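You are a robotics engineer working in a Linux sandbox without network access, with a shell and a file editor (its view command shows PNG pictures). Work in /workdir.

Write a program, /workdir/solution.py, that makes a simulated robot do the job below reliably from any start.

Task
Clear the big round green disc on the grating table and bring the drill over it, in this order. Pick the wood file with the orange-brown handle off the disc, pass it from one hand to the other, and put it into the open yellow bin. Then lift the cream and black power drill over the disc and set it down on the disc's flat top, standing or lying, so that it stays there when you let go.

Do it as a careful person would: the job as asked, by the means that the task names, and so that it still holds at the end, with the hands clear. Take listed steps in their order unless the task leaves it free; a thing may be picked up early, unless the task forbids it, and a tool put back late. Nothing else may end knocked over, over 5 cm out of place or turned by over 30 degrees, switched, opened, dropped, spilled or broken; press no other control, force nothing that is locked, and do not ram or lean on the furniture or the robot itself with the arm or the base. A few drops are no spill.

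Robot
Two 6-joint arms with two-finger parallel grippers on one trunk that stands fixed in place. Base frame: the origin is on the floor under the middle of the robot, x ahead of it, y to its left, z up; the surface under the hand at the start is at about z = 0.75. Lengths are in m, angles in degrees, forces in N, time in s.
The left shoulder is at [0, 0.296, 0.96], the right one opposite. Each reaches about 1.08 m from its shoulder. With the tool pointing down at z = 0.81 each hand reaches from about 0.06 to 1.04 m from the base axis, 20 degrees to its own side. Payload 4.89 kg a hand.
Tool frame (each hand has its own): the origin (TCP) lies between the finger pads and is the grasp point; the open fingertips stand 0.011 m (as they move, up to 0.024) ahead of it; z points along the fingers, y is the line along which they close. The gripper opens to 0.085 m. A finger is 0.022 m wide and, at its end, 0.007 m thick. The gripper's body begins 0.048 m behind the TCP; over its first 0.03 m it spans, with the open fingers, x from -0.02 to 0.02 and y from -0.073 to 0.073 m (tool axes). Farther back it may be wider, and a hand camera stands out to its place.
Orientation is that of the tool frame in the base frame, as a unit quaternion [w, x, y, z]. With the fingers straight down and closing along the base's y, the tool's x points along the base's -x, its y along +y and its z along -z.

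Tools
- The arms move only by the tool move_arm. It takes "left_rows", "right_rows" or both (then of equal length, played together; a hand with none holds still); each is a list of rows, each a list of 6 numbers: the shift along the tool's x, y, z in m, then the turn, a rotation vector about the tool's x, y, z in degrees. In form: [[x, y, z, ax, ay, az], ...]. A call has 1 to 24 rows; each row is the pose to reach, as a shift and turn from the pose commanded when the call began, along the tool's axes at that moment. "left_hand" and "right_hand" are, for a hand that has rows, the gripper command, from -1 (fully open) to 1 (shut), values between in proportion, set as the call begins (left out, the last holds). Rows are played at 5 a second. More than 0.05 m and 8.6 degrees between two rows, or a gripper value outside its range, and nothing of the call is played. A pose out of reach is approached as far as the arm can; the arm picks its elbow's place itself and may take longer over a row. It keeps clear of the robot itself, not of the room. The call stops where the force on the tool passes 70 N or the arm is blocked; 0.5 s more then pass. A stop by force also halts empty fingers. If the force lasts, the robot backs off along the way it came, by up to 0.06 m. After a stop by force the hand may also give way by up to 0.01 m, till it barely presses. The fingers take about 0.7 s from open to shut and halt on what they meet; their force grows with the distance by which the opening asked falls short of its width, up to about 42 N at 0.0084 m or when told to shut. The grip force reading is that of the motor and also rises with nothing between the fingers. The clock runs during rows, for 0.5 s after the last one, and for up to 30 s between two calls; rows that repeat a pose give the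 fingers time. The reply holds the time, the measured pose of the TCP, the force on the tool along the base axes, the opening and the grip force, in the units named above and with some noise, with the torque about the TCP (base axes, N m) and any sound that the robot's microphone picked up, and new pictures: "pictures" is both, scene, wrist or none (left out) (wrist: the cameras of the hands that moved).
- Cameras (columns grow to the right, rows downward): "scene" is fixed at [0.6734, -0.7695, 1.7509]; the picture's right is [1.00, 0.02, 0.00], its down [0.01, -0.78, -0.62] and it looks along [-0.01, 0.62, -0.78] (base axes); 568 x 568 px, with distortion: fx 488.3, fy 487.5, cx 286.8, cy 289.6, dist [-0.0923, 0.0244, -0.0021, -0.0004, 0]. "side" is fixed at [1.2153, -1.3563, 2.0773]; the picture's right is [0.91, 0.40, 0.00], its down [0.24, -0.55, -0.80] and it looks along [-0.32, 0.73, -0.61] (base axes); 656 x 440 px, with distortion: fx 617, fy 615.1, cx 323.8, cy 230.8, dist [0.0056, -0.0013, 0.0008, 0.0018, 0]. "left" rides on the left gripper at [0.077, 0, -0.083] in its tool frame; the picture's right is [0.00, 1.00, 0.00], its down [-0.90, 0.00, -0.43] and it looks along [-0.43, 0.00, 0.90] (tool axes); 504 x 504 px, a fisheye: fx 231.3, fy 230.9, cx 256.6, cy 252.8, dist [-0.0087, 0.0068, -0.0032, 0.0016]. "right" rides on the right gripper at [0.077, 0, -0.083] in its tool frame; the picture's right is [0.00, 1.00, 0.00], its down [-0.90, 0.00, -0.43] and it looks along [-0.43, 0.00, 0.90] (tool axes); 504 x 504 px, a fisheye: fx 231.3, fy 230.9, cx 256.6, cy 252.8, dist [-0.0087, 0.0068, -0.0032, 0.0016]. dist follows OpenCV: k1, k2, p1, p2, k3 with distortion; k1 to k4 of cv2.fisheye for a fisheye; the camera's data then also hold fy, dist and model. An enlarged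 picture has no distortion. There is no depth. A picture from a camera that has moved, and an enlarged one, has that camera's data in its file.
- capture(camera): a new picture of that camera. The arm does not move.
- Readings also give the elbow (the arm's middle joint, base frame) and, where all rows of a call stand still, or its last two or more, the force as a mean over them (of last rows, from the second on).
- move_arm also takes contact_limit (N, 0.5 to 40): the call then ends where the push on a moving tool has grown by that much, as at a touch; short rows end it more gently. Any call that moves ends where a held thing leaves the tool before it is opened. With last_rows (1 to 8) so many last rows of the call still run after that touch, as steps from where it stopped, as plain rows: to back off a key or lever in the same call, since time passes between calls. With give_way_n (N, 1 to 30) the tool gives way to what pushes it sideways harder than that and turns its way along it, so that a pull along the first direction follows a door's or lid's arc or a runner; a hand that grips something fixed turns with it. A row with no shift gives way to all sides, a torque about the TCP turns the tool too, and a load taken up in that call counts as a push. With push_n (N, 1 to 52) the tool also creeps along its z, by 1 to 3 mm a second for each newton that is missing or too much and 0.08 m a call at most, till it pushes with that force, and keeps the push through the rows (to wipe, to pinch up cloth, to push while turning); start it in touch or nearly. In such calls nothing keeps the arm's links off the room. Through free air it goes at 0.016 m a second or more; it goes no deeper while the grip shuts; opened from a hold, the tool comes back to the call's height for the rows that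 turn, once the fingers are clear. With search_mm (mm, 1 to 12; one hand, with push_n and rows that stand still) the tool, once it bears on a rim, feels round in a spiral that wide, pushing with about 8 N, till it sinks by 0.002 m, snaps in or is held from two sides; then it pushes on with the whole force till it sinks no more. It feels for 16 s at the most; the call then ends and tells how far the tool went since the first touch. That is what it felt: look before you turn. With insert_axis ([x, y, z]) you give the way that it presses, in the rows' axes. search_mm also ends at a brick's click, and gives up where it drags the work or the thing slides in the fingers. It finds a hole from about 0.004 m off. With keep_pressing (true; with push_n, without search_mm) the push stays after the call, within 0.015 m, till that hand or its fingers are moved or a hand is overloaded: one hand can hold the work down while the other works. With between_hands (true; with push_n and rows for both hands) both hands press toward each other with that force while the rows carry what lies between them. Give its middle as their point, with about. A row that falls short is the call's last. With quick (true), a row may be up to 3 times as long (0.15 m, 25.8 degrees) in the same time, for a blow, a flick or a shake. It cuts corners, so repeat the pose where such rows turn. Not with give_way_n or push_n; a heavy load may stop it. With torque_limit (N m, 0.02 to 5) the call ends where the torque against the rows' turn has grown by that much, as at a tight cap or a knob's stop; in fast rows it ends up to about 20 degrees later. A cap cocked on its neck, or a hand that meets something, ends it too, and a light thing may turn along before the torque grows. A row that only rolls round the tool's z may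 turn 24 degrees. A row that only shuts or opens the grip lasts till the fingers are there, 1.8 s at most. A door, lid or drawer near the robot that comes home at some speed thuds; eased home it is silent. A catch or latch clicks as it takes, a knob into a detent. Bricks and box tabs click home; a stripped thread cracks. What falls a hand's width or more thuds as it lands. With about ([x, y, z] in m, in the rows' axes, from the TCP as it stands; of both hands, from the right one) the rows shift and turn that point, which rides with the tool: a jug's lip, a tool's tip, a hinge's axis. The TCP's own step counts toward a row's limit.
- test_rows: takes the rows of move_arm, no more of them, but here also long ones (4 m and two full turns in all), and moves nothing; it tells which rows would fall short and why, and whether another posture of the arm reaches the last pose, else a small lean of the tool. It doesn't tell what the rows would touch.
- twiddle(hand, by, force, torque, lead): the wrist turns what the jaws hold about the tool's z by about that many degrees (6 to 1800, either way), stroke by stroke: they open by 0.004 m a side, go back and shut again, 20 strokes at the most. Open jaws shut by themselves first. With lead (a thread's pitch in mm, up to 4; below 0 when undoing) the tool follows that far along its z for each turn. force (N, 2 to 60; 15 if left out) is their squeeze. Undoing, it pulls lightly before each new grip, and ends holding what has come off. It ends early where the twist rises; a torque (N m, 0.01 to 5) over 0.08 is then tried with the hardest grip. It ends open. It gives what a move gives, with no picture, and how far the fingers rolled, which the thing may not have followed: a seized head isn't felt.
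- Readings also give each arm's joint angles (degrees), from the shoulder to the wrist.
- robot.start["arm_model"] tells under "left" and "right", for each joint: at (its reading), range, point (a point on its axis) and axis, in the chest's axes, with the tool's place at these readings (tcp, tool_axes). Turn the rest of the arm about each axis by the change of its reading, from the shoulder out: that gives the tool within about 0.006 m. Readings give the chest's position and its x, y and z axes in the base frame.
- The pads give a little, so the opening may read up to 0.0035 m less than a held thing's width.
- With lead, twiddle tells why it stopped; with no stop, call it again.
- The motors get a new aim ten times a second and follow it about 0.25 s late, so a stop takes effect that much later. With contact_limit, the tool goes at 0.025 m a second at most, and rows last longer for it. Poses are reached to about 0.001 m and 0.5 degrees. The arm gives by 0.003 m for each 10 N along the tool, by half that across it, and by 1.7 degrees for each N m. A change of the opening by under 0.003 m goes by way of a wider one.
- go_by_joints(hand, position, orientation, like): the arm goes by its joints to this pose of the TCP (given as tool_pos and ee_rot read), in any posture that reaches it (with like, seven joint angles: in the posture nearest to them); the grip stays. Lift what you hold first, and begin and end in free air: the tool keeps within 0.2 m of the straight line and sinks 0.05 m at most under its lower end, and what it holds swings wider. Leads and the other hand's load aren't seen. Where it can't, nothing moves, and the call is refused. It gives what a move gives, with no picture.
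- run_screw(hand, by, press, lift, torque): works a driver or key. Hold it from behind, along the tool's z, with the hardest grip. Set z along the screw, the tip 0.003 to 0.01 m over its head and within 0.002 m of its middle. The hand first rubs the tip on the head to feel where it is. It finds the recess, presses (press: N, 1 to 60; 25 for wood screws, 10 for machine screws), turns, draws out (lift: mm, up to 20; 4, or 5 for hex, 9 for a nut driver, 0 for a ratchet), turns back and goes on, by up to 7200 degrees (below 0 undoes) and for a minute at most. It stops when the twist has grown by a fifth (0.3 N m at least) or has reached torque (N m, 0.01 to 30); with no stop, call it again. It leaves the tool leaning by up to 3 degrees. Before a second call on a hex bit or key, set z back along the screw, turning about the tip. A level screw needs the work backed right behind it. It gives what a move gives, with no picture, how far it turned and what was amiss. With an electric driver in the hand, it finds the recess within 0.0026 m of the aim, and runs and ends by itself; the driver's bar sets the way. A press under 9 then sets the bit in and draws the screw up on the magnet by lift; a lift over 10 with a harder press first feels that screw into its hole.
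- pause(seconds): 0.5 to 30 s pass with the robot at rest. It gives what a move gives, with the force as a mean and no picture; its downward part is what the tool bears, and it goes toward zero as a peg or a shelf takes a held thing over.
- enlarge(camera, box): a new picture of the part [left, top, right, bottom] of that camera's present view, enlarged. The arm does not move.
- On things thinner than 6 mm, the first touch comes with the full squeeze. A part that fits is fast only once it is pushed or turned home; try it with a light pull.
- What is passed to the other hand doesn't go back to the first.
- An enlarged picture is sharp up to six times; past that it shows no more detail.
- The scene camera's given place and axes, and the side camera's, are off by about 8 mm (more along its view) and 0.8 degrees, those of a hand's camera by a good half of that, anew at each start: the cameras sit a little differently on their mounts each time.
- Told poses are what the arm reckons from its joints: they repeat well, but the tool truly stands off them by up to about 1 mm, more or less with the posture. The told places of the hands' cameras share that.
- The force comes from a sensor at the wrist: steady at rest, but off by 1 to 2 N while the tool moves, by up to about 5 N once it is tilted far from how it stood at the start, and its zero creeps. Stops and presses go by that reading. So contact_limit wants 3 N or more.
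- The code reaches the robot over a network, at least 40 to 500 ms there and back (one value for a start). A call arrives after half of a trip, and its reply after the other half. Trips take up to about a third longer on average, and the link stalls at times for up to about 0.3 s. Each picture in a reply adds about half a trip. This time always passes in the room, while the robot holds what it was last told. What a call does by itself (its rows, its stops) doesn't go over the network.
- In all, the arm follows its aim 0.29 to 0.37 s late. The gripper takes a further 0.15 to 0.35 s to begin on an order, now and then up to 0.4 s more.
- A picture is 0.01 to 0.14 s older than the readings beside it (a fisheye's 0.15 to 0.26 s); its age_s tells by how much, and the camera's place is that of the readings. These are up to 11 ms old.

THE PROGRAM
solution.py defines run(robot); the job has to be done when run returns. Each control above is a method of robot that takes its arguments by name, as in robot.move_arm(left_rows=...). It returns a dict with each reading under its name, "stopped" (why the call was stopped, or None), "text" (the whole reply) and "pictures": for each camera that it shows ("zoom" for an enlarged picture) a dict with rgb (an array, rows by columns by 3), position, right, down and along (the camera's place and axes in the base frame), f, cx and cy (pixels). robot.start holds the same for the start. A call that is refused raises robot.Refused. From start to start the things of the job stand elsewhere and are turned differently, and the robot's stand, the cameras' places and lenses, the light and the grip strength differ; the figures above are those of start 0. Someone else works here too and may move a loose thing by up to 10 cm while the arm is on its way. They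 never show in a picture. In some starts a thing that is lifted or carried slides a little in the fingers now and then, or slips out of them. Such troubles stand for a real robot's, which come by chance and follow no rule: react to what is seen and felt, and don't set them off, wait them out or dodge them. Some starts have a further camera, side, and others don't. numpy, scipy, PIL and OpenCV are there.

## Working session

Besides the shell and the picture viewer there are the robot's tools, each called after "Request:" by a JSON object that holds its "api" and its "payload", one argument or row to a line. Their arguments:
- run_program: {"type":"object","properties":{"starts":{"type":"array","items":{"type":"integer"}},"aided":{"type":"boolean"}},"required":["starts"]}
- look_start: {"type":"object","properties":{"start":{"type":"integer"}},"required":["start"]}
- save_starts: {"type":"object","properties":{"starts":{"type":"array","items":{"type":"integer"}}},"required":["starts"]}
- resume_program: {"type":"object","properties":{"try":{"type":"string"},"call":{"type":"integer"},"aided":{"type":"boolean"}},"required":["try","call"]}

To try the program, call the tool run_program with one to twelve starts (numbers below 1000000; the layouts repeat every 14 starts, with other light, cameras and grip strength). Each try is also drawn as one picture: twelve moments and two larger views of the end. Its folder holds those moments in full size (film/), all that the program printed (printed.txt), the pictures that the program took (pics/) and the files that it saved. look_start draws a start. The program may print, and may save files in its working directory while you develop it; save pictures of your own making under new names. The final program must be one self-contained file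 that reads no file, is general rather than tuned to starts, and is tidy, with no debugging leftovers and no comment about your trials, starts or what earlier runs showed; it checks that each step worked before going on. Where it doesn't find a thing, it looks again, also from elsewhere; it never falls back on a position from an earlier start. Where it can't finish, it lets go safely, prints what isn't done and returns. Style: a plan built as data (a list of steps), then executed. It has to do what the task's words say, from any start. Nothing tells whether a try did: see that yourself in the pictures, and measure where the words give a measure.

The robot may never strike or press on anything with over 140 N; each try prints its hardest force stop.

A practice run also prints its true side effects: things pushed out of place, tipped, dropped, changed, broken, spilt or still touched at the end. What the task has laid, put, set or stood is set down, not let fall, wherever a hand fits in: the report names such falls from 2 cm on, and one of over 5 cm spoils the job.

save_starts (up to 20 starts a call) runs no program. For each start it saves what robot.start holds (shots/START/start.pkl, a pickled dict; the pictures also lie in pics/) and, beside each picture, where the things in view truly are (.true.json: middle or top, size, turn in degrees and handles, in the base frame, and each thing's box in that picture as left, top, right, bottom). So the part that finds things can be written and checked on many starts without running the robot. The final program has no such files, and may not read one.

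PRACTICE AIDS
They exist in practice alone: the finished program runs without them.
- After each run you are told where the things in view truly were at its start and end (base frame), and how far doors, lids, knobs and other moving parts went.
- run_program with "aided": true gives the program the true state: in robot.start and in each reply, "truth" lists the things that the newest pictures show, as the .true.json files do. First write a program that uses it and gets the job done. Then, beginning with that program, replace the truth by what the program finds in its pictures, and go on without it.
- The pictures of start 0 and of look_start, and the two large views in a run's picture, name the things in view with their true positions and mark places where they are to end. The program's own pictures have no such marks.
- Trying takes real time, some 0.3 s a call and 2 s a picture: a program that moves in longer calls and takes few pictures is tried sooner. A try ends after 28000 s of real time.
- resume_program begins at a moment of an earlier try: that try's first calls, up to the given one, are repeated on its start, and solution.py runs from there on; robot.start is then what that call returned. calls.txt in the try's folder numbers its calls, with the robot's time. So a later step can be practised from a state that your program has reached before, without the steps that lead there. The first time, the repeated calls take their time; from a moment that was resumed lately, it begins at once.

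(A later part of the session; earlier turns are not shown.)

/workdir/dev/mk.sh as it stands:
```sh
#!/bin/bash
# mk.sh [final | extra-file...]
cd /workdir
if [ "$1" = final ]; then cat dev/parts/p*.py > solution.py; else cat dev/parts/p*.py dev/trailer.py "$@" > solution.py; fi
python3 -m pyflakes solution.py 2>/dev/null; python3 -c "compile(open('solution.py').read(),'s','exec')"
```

```bash
cd /workdir; cat dev/parts/p8*
```

```text
# ---------------------------------------------------------------- picking up and setting down

def close_in(rig, hand, thing, grip, opening, standoffs):
    """Bring the open hand near a grip (given in the thing's frame), looking again at each standoff."""
    rig.reach(hand, backed(rig.lying[thing] @ grip, standoffs[0]), margin=0.04)
    recheck(rig, thing, rig.look(hand, thing))
    rig.grip(hand, opening)
    for standoff in standoffs[1:]:
        touched = rig.move(hand, backed(rig.lying[thing] @ grip, standoff), touch=8)
        if touched or not still_there(rig, thing, rig.look(hand, thing)):
            abandon(rig, hand, thing, opening)
    return rig.lying[thing] @ grip


def abandon(rig, hand, thing, opening):
    rig.draw_back(hand, opening, 0.08)
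    if thing in rig.lying:
        rig.missing.add(thing)
    raise Setback(f"the {hand} hand missed the {thing.name}")


def set_down(rig, hand, poses, hover):
    """Take the load to the first of these poses that has a way to it, lower it until the surface
    bears it, let go and draw back."""
    thing = rig.held[hand].thing
    goals = (pose @ inverse(rig.held[hand].hold) for pose in islice(poses, 25))
    goal = first((goal for goal in goals if rig.has_way(hand, raised(goal, hover))), f"set the {thing.name} down")
    surface = surface_under(rig, thing.middle(goal @ rig.held[hand].hold))
    rig.reach(hand, raised(goal, hover))
    hanging = rig.upward_force(hand)
    if not rig.move(hand, raised(goal, -0.02), touch=12 if thing is DRILL else 4):
        raise Setback(f"there is nothing under the {thing.name}")
    if thing is DRILL:
        straighten(rig, hand)
        for _ in range(8):
            borne = DRILL_WEIGHT - (rig.upward_force(hand) - hanging)
            if abs(borne) < 3.5:
                break
            rig.move(hand, raised(rig.pose(hand), -0.0003 * borne))
    load = rig.held.pop(hand)
    rig.lying[thing] = thing.levelled(rig.pose(hand) @ load.hold, surface)
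    rig.draw_back(hand, min(load.width + 0.03, WIDE), 0.10)
    recheck(rig, thing, rig.look(hand, thing))


def tipping(tool, edge, axis, angle):
    """Tool poses that tip a held thing about an edge that it stands on."""
    return [raised(about(edge, turn(axis, angle * part)) @ tool, 0.004) for part in np.linspace(0, 1, 8)]


def straighten(rig, hand):
    """If the drill has swung in the fingers, tip it level about the edge that it stands on."""
    if other(hand) in rig.held:
        return
    measure_from_side(rig, hand)
    pose = rig.where(DRILL)
    axis, angle = DRILL.levelling(pose)
    for share in (1, 0.7, 0.4) if angle > 4 else ():
        keys = tipping(rig.pose(hand), DRILL.lowest(pose), axis, angle * share)
        if rig.rate(hand, keys, rig.rider(hand, load=None), 0.005) > NEVER:
            rig.move(hand, *keys, speed=0.3)
            rig.move(hand, raised(rig.pose(hand), -0.02), touch=12)
            return


def places(rig, hand, load, pose, spots, yaws):
    """(merit, pose) for setting a load, which is now at this pose, down with its middle over some spot."""
    thing, rider = load.thing, rig.rider(hand, load.width, load)
    for roll in (0, -35, 35) if thing is FILE else (0,):
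        level = thing.levelled(pose @ turn(X, roll), 0)
        fingers = placed(level @ inverse(load.hold), hand_spheres(load.width))
        level = raised(level, np.clip((fingers[:, 3] - fingers[:, 2]).max(), 0, 0.012))
        middle = thing.middle(level) * (1, 1, 0)
        for spot, yaw in product(spots, yaws):
            place = shift(*spot[:2], surface_under(rig, spot)) @ turn(UP, yaw) @ shift(*-middle) @ level
            tool = place @ inverse(load.hold)
            merit = rig.rate(hand, [raised(tool, 0.06), tool, backed(tool, 0.1)], rider, -0.006, ignore=thing)
            if merit > NEVER and (thing is FILE or rig.arms[hand].ease([pose @ inverse(load.hold), tool]) > 0):
                yield merit - 0.05 * abs(yaw) - 0.2 * abs(roll), place


def round_about(point, radii):
    return [point, *(point + carry(turn(UP, heading), X * radius)
                     for radius, heading in product(radii, range(0, 360, 45)))]


def put_aside(rig, hand):
    """Set a load down where it is easily gripped again: on the disc, or round the drill's first place."""
    load, base = rig.held[hand], rig.arms[hand].base
    spots = round_about(rig.disc, (0.07,)) + round_about(rig.first_places[DRILL], (0.1, 0.18, 0.26))
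    spots = [spot for spot in spots if not 0.1 < np.linalg.norm((spot - rig.disc)[:2]) < 0.38]

    def handiness(place):
        room = room_for_square_grip(rig, hand, place) if load.thing is FILE else 0
        return 3 * room - 60 * np.linalg.norm(load.thing.middle(place) - base)

    options = places(rig, hand, load, rig.where(load.thing), spots, range(-180, 180, 30))
    set_down(rig, hand, ranked((merit + handiness(place), place) for merit, place in options), 0.05)


def first_or_regrip(rig, hand, options, purpose):
    """The best of the options. If there is none, the load is put aside to be gripped anew."""
    choices = ranked(options)
    if not choices:
        put_aside(rig, hand)
    return first(choices, purpose)


# ---------------------------------------------------------------- the file

# The way into the bin: the file's slope, how far it is held back, and its height over the floor.
BIN_WAY = ((10, 0.03, 0.28), (10, 0.03, 0.17), (20, 0.035, 0.10), (20, 0.003, 0.06), (18, 0, 0.003), (4, 0, 0.002))

# Where a lying file can be gripped: how far from its butt, the opening to come with, and the merit.
Spot = namedtuple("Spot", "along opening merit")
GIVER_SPOTS = [Spot(0.05, 0.055, 0), Spot(0.025, 0.048, -25)]
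TAKER_SPOTS = [Spot(0.136, 0.036, 35), Spot(0.06, 0.05, 40), Spot(0.185, 0.036, 30),
               Spot(0.025, 0.048, 20), Spot(0.225, 0.036, 15)]

# The taker's grips at the root of the blade, with their merits: on its flats, or on its edges.
BLADE_GRIPS = [(merit, BLADE @ turn(X, roll) @ downward(0.016, 0, 0) @ turn(Y, -5) @ shift(0, 0, -0.008))
               for merit, roll in ((0, 90), (0, -90), (-20, 0), (-20, 180))]


def chord(hold):
    """In the tool frame: the middle of the held file, x along it away from the camera, z to the wrist."""
    ends = carry(hold, [(0, 0, 0), FILE_TIP])
    along = ends[1] - ends[0]
    return frame(ends.mean(0), x=-UP, z=-along * np.sign(along[0])) @ turn(X + UP, 180)


def bin_ways(rig, load):
    """Tool poses that take the held file slantwise down onto either diagonal of the bin's floor."""
    to_tool = inverse(chord(load.hold))
    outline = carry(to_tool @ load.hold, FILE.corners)
    _, tip = finger_state(load.width)
    low_points = np.vstack([carry(load.hold, FILE.corners),
                            block((-0.011, -load.width / 2 - 0.007, tip), (0.011, load.width / 2 + 0.007, tip))])
    for side in (1, -1):
        headings = [turn(UP, 90 + side * yaw) for yaw in np.arange(20, 40, 0.25)]
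        heading = min(headings, key=lambda each: (np.ptp(carry(each, outline), axis=0)[:2] - BIN_INSIDE).max())
        laid = carry(heading, outline) * (1, 1, 0)
        centred = rig.lying[BIN] @ shift(*-(laid.min(0) + laid.max(0)) / 2) @ heading
        keys = []
        for slope, back, height in BIN_WAY:
            tool = centred @ shift(-back, 0, 0) @ turn(Y, slope) @ turn(X, 0.7 * side * slope) @ to_tool
            keys.append(raised(tool, TABLE + BIN_FLOOR + height - carry(tool, low_points)[:, 2].min()))
        yield keys


def free_bin_ways(rig, load):
    """(merit, way) for the taker with this load."""
    rider = rig.rider(rig.taker, load.width, load)
    return [(rig.rate(rig.taker, thread(keys), rider, -0.004, ignore=FILE), keys) for keys in bin_ways(rig, load)]


def room_over_bin(rig, drill):
    """The clearance between the drill at this pose and the taker on its best way into the bin."""
    load = rig.held.get(rig.taker)
    if load is None or load.thing is not FILE:
        load = Load(FILE, inverse(BLADE_GRIPS[0][1]), 0.005)
    rider, rooms = rig.rider(rig.taker, load.width, load), []
    for keys in bin_ways(rig, load):
        path = thread(keys)
        if rig.arms[rig.taker].ease(path) > 4:
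            spheres = placed(path, rider)
            rooms.append((DRILL.distance(drill, spheres[..., :3]) - spheres[..., 3]).min())
    return max(rooms, default=np.inf)


def within_bin(rig, points, height):
    x, y, z = carry(inverse(rig.lying[BIN]) @ rig.lying[FILE], points).T
    return np.all((abs(x) < BIN_INSIDE[0] / 2 + 0.008) & (abs(y) < BIN_INSIDE[1] / 2 + 0.008) & (z < height))


def file_in_bin(rig):
    """Whether the file has been passed, and both its middle and its lower end are in the bin."""
    if not rig.passed or FILE not in rig.lying:
        return False
    foot = (0.04 if rig.lying[FILE][2, 0] > 0 else 0.2, 0, 0)
    return within_bin(rig, [FILE.mass_centre, foot], BIN_RIM - 0.02)


def file_sticks_out(rig):
    return file_in_bin(rig) and not within_bin(rig, [(0.02, 0, 0), (0.22, 0, 0)], BIN_RIM)


def grips_at(rig, hand, spot, pose, pitches=range(-40, 41, 10), rolls=range(-30, 31, 10)):
    """(merit, grip in the file's frame) for getting the fingertips past the lying file at this spot."""
    square = about(FILE.middle(pose), turn(*FILE.levelling(pose)).T)
    level = inverse(square) @ pose
    point = carry(level, (spot.along, 0, 0) if spot.along < FERRULE else carry(BLADE, (spot.along - FERRULE, 0, 0)))
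    rider, (_, tip) = rig.rider(hand, spot.opening, None), finger_state(spot.opening)
    for facing, pitch, roll in product((1, -1), pitches, rolls):
        tool = square @ frame(point, x=level[:3, 0] * facing, z=-UP) @ turn(X, roll) @ turn(Y, pitch)
        merit = rig.rate(hand, sweep(backed(tool, tip - 0.004), backed(tool, 0.11)), rider, 0.001, ignore=FILE)
        if merit > NEVER:
            merit += facing * (3 if hand == rig.giver else -8) - 0.4 * abs(pitch) - 0.5 * abs(roll)
            yield merit, inverse(pose) @ backed(tool, 0.011)


def room_for_square_grip(rig, hand, pose):
    spot = GIVER_SPOTS[0] if hand == rig.giver else TAKER_SPOTS[0]
    return max((merit for merit, _ in grips_at(rig, hand, spot, pose, [0], [0])), default=-20)


def file_grips(rig):
    """(merit, (hand, spot, grip)). Once the file has been passed, the taker is preferred, above all
    with a grip that lets it go straight on to the bin. No other grip takes the file out of the bin."""
    for hand, spot in [*product([rig.giver], GIVER_SPOTS), *product([rig.taker] * rig.passed, TAKER_SPOTS)]:
        misses = rig.vain_grips[spot]
        for merit, grip in grips_at(rig, hand, spot, rig.lying[FILE]):
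            direct = spot == TAKER_SPOTS[0] and ranked(free_bin_ways(rig, Load(FILE, inverse(grip), 0.005))) != []
            if direct or not file_in_bin(rig):
                yield merit + spot.merit + 30 * direct - 20 * misses * (misses - 1), (hand, spot, grip)


def crowds_file(rig, drill):
    """Whether the drill at this pose is in the way of a hand that comes down on the fallen file."""
    if FILE not in rig.lying or file_in_bin(rig):
        return False
    handle = carry(rig.lying[FILE], FILE.marks[0])
    return handle[2] < DISC_TOP and DRILL.distance(drill, np.linspace(handle, handle + 0.25 * UP, 6)).min() < 0.15


def pick_file(rig):
    """Go down round the file until the fingertips touch what it lies on, and leave them room to shut."""
    if crowds_file(rig, rig.lying[DRILL]) and not exists(file_grips(rig)):
        shift_drill(rig)
    hand, spot, grip = first(ranked(file_grips(rig)), "grip the file")
    rig.vain_grips[spot] += 1
    tool = close_in(rig, hand, FILE, grip, spot.opening, (0.09, 0.03))
    touched = rig.move(hand, backed(tool, -0.009), touch=5)
    rig.move(hand, backed(rig.pose(hand), 0.0256 - finger_state(spot.opening)[1]) if touched else tool)
    if not (still_there(rig, FILE, rig.look(hand, FILE)) and gap(rig.pose(hand), rig.lying[FILE] @ grip)[0] < 0.016
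            and rig.seize(hand, FILE, 0.002, 0.036)):
        abandon(rig, hand, FILE, spot.opening)
    rig.vain_grips.clear()
    rig.move(hand, backed(rig.pose(hand), 0.06))
    if spot.along > FERRULE:
        measure_blade_hold(rig, hand, [own_view(rig, hand)])


def measure_blade_hold(rig, hand, views):
    """The pads turn the blade onto its flats or its edges; the views tell which way up."""
    load = rig.held[hand] = rig.held[hand]._replace(width=rig.opening(hand))
    blade = load.hold @ BLADE
    root, along = blade[:3, 3] * (1, 0, 1), blade[:3, 0] * (1, 0, 1)
    normal = Y if load.width < 0.011 else np.cross(along, Y)
    normals = sorted((normal, -normal), key=lambda each: -each @ blade[:3, 2])
    measure_hold(rig, hand, views, [frame(root, along, each) @ inverse(BLADE) for each in normals])


def taker_grips(rig, tool, load):
    """(merit, grip) for the taker while the giver is at this pose."""
    partner, rider = rig.body(rig.giver, tool, load=False), rig.rider(rig.taker, 0.04)
    links = rig.arms[rig.giver].links(tool)
    for merit, grip in BLADE_GRIPS:
        taking = tool @ load.hold @ grip
        if taking[2, 2] < -0.2:
            mine = rig.arms[rig.taker].links(taking)
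            apart = (sphere_distance(mine[:, :3], links) - mine[:, 3]).min()
            yield (merit + 200 * min(apart, 0.12)
                   + rig.rate(rig.taker, [taking, backed(taking, 0.12)], rider, 0.012, partner)), grip


def pass_file(rig):
    """The giver holds the file out over the disc, and the taker takes it by the blade."""
    giver, taker = rig.giver, rig.taker
    load, rider = rig.held[giver], rig.rider(giver)
    towards = unit((rig.arms[taker].base - rig.disc) * (1, 1, 0))
    options = []
    for lead, yaw, roll in product((0.12, 0.18), range(0, 360, 15), (-45, -30, 30, 45)):
        tool = shift(*rig.disc + lead * towards + 0.14 * UP) @ turn(UP, yaw) @ turn(X, roll) @ inverse(chord(load.hold))
        merit = rig.rate(giver, [tool, backed(tool, 0.1)], rider, 0.04)
        if merit > NEVER:
            merit -= 60 * lead + 0.02 * gap(rig.pose(giver), tool)[1]
            options += [(merit + extra, (tool, grip)) for extra, grip in taker_grips(rig, tool, load)]
    tool, grip = first_or_regrip(rig, giver, options, "pass the file")
    rig.reach(giver, tool)
    rig.grip(taker, WIDE)
    rig.reach(taker, backed(rig.where(FILE) @ grip, 0.12))
    measure_hold(rig, giver, [own_view(rig, giver), rig.look(taker, FILE)])
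    grip = first(ranked(taker_grips(rig, rig.pose(giver), rig.held[giver])), "take the file as it is held")
    rig.grip(taker, 0.04)
    rig.reach(taker, backed(rig.where(FILE) @ grip, 0.06), margin=0.025)
    if rig.move(taker, rig.where(FILE) @ grip, touch=6) or not rig.seize(taker, FILE, 0.002, 0.022):
        abandon(rig, taker, FILE, 0.04)
    rig.passed = True
    rig.draw_back(giver, 0.06, 0.1)
    measure_blade_hold(rig, taker, [own_view(rig, taker), rig.look(giver, FILE)])


def bin_file(rig):
    """Go down into the bin by stages, looking at each; lay the file on its floor and see that it lies there."""
    hand = rig.taker

    def way():
        return first_or_regrip(rig, hand, free_bin_ways(rig, rig.held[hand]), "bring the file into the bin")

    def look_at_bin():
        view = own_view(rig, hand)
        recheck(rig, BIN, view.behind(placed(rig.where(FILE), FILE.spheres + (0, 0, 0, 0.004)),
                                      placed(rig.pose(hand), hand_outline(rig.opening(hand)))))
        return view

    rig.reach(hand, way()[0])
    held = refine(FILE, [look_at_bin()], rig.where(FILE), BUT_ROLL, rig.pose(hand), firmness=5)
    if held.agreement < RECOGNISED or FILE.moved(held.pose, rig.where(FILE)) > 0.009 or rig.file_caught:
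        measure_from_side(rig, hand)
    rig.reach(hand, way()[1])
    look_at_bin()
    keys = way()
    rig.file_caught = rig.move(hand, *keys[2:], touch=4) and rig.pose(hand)[2, 3] > keys[-1][2, 3] + 0.018
    if rig.file_caught:
        rig.move(hand, *[key for key in keys[:1:-1] if key[2, 3] > rig.pose(hand)[2, 3]], keys[1])
        raise Setback("the file met something on its way into the bin")
    inside = own_view(rig, hand)
    if colour_maps(inside.rgb)[YELLOW, :int(inside.centre[1])].mean() < 0.3:
        rig.move(hand, *keys[:0:-1])
        rig.missing.add(BIN)
        raise Setback("the bin is not round the file")
    load = rig.held.pop(hand)
    rig.lying[FILE] = FILE.levelled(rig.pose(hand) @ load.hold, TABLE + BIN_FLOOR)
    rig.draw_back(hand, load.width + 0.019, 0.08)
    rig.move(hand, raised(rig.pose(hand), 0.12))
    rig.grip(hand, WIDE)
    for thing in (BIN, FILE):
        recheck(rig, thing, rig.look(hand, thing))


# ---------------------------------------------------------------- the drill

def is_tipped(pose):
    return pose[2, 0] < -0.5


def drill_grips(pose):
    """(merit, grip in the drill's frame): on its handle if it lies on its side, else on its barrel."""
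    if abs(pose[2, 1]) > 0.7:
        for facing, pitch, roll in product((1, -1), range(-45, 46, 15), range(-30, 31, 15)):
            grip = frame((-0.004, 0, 0.108), x=facing * UP, z=-Y * np.sign(pose[2, 1]))
            yield -0.3 * abs(pitch) - 0.6 * abs(roll), backed(grip @ turn(X, roll) @ turn(Y, pitch), 0.003)
    else:
        for tilt, facing in product(range(-45, 50, 5), (1, -1)):
            sine, cosine = math.sin(math.radians(tilt)), math.cos(math.radians(tilt))
            fingertips = (0.0215 + 0.011 * cosine, 0, 0.1905 - 0.011 * abs(sine))
            yield (5 * facing - 0.3 * abs(tilt - (-10 if is_tipped(pose) else 25)),
                   backed(frame(fingertips, -facing * X, (-sine, 0, -cosine)), 0.0194))


def lift_off(pose, tool):
    """Tool poses that take the drill just off the ground. If it is tipped, it is stood up first."""
    keys = tipping(tool, carry(pose, DRILL_TOE), *tilt_between(pose[:3, 2], UP)) if is_tipped(pose) else [tool]
    return [*keys, raised(keys[-1], 0.025)]


def drill_plans(rig, pose, destinations, hands):
    """Each (hand, grip) by which the drill can be taken from this pose to a destination, the best first."""
    options = []
    for hand, (merit, grip) in product(hands, drill_grips(pose)):
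        rider = rig.rider(hand, WIDE, None)
        if (DRILL.distance(inverse(grip), rider[:, :3]) - rider[:, 3]).min() > 0.006:
            keys = [backed(pose @ grip, 0.1), *lift_off(pose, pose @ grip)]
            merit += rig.rate(hand, keys, rider, 0.002, ignore=DRILL) + 10 * (hand == rig.giver)
            options.append((merit, (hand, grip, keys[-1] @ inverse(grip))))
    return ((hand, grip) for hand, grip, lifted in ranked(options)
            if exists(destinations(rig, hand, Load(DRILL, inverse(grip), 0.058), lifted)))


def nearest_places(rig, hand, load, pose, point, radii):
    options = places(rig, hand, load, pose, round_about(point, radii), range(-90, 91, 15))
    return ranked((merit - 100 * np.linalg.norm((DRILL.middle(place) - point)[:2]), place) for merit, place in options)


def disc_places(rig, hand, load, pose):
    return nearest_places(rig, hand, load, pose, rig.disc, (0.05, 0.1))


def handy_places(rig, hand, load, pose):
    """Places near the drill where it is clear of bin and file, and from where it can go to the disc."""
    for place in nearest_places(rig, hand, load, pose, DRILL.middle(pose), (0.04, 0.08, 0.14)):
        if ((file_in_bin(rig) or room_over_bin(rig, place) > 0.035) and not crowds_file(rig, place)
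                and exists(drill_plans(rig, place, disc_places, [rig.giver]))):
            yield place


def move_drill(rig, destinations, hover):
    """Pick the drill up, unless it is held, and set it down at the best of its destinations."""
    if not rig.holder(DRILL):
        free = [hand for hand in HANDS if hand not in rig.held]
        hand, grip = first(drill_plans(rig, rig.lying[DRILL], destinations, free), "move the drill")
        rig.grip(hand, WIDE)
        tool = close_in(rig, hand, DRILL, grip, WIDE, (0.10, 0.035, 0))
        if gap(rig.pose(hand), tool)[0] > 0.012 or not rig.seize(hand, DRILL, 0.03, 0.066):
            abandon(rig, hand, DRILL, WIDE)
        rig.move(hand, *lift_off(rig.where(DRILL), rig.pose(hand)), speed=0.2)
    hand = rig.holder(DRILL)
    set_down(rig, hand, destinations(rig, hand, rig.held[hand], rig.where(DRILL)), hover)


def shift_drill(rig):
    move_drill(rig, handy_places, 0.025)


def drill_to_disc(rig):
    if DRILL in rig.lying and not exists(drill_plans(rig, rig.lying[DRILL], disc_places, HANDS)):
        shift_drill(rig)
    move_drill(rig, disc_places, 0.055)
    rig.drill_set = True


def drill_on_disc(rig):
    return (rig.drill_set and DRILL in rig.lying and not is_tipped(rig.lying[DRILL])
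            and np.linalg.norm((DRILL.middle(rig.lying[DRILL]) - rig.disc)[:2]) < 0.15)


# ---------------------------------------------------------------- the plan

def withdraw(rig):
    for hand in HANDS:
        rig.park(hand)


# A step is tried until it is done or has had so many setbacks. Only a needed one then ends the job.
Step = namedtuple("Step", "name action done patience needed", defaults=(8, True))

PLAN = [
    Step("find the disc", find_disc, lambda rig: rig.disc is not None),
    Step("check the cameras", check_cameras, lambda rig: set(rig.colour_gains) == {*HANDS, *rig.fixed_cameras}),
    Step("find the bin, the file and the drill", find_missing, lambda rig: not rig.missing),
    Step("make room over the bin", shift_drill,
         lambda rig: file_in_bin(rig) or (DRILL in rig.lying and room_over_bin(rig, rig.lying[DRILL]) > 0.015)),
    Step("pick up the file", pick_file, lambda rig: rig.holder(FILE) or file_in_bin(rig)),
    Step("pass the file", pass_file, lambda rig: rig.passed and rig.holder(FILE) != rig.giver),
    Step("put the file into the bin", bin_file, file_in_bin),
    Step("take the file up again if it sticks out", pick_file, lambda rig: not file_sticks_out(rig), 2, False),
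    Step("set the drill on the disc", drill_to_disc, drill_on_disc),
    Step("take the hands away", withdraw, lambda rig: all(map(rig.is_parked, HANDS))),
]


def give_up(rig, step):
    for hand in HANDS:
        try:
            if hand in rig.held:
                put_aside(rig, hand)
            rig.park(hand)
        except Setback as setback:
            print(f"While letting go: {setback}")
    print("Not done:", "; ".join(each.name for each in PLAN[PLAN.index(step):] if each.needed))


def run(robot):
    rig, setbacks = Rig(robot), Counter()

    def due(step):
        return not step.done(rig) and (step.needed or setbacks[step] < step.patience)

    while step := next(filter(due, PLAN), None):
        if setbacks[step] == step.patience:
            return give_up(rig, step)
        try:
            step.action(rig)
            if not step.done(rig):
                raise Setback("it has not turned out as it should")
        except Setback as setback:
            print(f"Setback in '{step.name}': {setback}")
            setbacks[step] += 1
    print("Done: the file is in the bin and the drill is on the disc.")
```

```bash
cd /workdir; dev/mk.sh final; awk 'length>120' solution.py | wc -l; tail -5 solution.py; cp solution.py dev/final_a.py; cat dev/trailer.py
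```

```text
0
                raise Setback("it has not turned out as it should")
        except Setback as setback:
            print(f"Setback in '{step.name}': {setback}")
            setbacks[step] += 1
    print("Done: the file is in the bin and the drill is on the disc.")


# ================= development logging
import builtins, pickle, sys, time, traceback
np.set_printoptions(precision=3, suppress=True, linewidth=200)
_log = open('log.txt', 'w') if not globals().get('OFFLINE') else sys.stdout
_S = {'n': 0, 'rig': None, 'rec': []}
def L(*a): builtins.print('[%d %.0f]' % (_S['n'], _S['rig'].now['clock'] if _S['rig'] else 0), *a, file=_log, flush=True)
def print(*a):
    if _log is not sys.stdout: builtins.print('[%d]' % _S['n'], *a)
    L('##', *a)
def P(T): return '%s %s' % (T[:3, 3].round(4).tolist(), Rotation.from_matrix(T[:3, :3]).as_euler('xyz', degrees=True).round(1).tolist())
class _Proxy:
    def __init__(s, robot, replay=(), hook=None):
        s.r, s.Refused, s.replay, s.hook = robot, robot.Refused, list(replay), hook
        s.start = s.replay.pop(0)[2] if s.replay else robot.start
        s.f = open('rec.pkl', 'wb') if not globals().get('OFFLINE') else None
        s.save('start', {}, s.start)
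    def save(s, name, kw, r):
        if s.f: pickle.dump((name, kw, dict(r)), s.f); s.f.flush()
    def __getattr__(s, name):
        def f(**kw):
            if s.replay:
                n, k, r = s.replay.pop(0)
                if n != name: L('REPLAY MISMATCH', n, name)
            else:
                r = (s.hook and s.hook(s, name, kw)) or getattr(s.r, name)(**kw)
                for t in r.get('truth') or ():
                    if 'centre' in t: _S.setdefault('truth', {})[t['name']] = t
            _S['n'] += 1; s.save(name, kw, r)
            extra = [l for l in r['text'].split('\n') if l.startswith(('heard', 'stopped'))]
            if extra: L('  >>', [e[:90] for e in extra], [(r[h + '_contact_force'], r[h + '_grip_width']) for h in HANDS if h + '_rows' in kw])
            return r
        return f
def _wrap(name, after):
    f = globals()[name]
    def g(*a, **k):
        try: r = f(*a, **k)
        except Setback:
            after(None, *a); raise
        after(r, *a); return r
    globals()[name] = g
_refine = refine
def refine(thing, views, pose, *a, **k):
    m = _refine(thing, views, pose, *a, **k); _S['rec'].append((m, pose))
    if k.get('firmness') == 5: L(' detector %.2f moved %.1f' % (m.agreement, 1000 * thing.moved(m.pose, pose)))
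    return m
def _rc(r, rig, thing, view):
    m, p = _S['rec'][-1]; L(' recheck', thing.name, 'agr %.2f shown %.2f moved %.1f' % (m.agreement, m.shown, 1000 * thing.moved(m.pose, p)), P(m.pose))
_wrap('still_there', _rc)
def _mh(r, rig, hand, views, *a):
    h = rig.held[hand]; ms = [m for m, p in _S['rec'] if np.allclose(m.pose, rig.where(h.thing), atol=1e-6)]
    L(' hold', hand, h.thing.name, 'agr %.2f' % ms[-1].agreement if ms else 'KEPT', P(h.hold), 'w', rig.opening(hand)); _S['rec'].clear()
_wrap('measure_hold', _mh)
_wrap('likely', lambda r, rig, thing, views, *a: L(' likely', thing.name, len(views), [('%.2f/%.2f' % (m.agreement, m.shown), thing.middle(m.pose).round(3).tolist(), round(math.degrees(math.atan2(m.pose[1, 0], m.pose[0, 0])))) for m in (r or [])[:3]]))
_wrap('from_two_sides', lambda r, rig, thing, *a: r and L(' two sides', ['%.2f' % m.agreement for m in r], '%.2f' % r[0].shown, P(r[0].pose)))
_wrap('camera_offset', lambda r, *a: L(' offset', None if r is None else (1000 * r).round(1)))
def _found(r, rig, thing):
    t = _S.get('truth', {}).get({FILE: 'wood file', BIN: 'parts bin', DRILL: 'power drill'}[thing])
    if thing in rig.lying and _S['n'] > 36 and t:
        L(' found' if thing not in rig.missing else ' NOT found', thing.name, carry(rig.lying[thing], {FILE: (0.1225, 0, 0), BIN: (0, 0, 0.062), DRILL: (0, 0, 0.138)}[thing]).round(3).tolist(), 'truth', t['centre'], t['yaw'], t['tilt'], t['foot_top_z'])
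_wrap('find', _found)
def _step(st):
    def act(rig):
        _S['rig'] = rig; _S['step'] = st.name; t = time.process_time(); L('STEP', st.name)
        st.action(rig); L('  ok cpu %.1f' % (time.process_time() - t), *(['disc', rig.disc] if st.action is find_disc else []))
    return st._replace(action=act)
PLAN[:] = [_step(s) for s in PLAN]
_run = run
def _load(f, n):
    out = []
    with open(f, 'rb') as h:
        while len(out) <= n:
            try: out.append(pickle.load(h))
            except EOFError: break
    return out
def run(robot):
    try: _run(_Proxy(robot, _load(*globals()['RESUME']) if globals().get('RESUME') else (), globals().get('HOOK')))
    except Exception:
        L(traceback.format_exc()); raise
```

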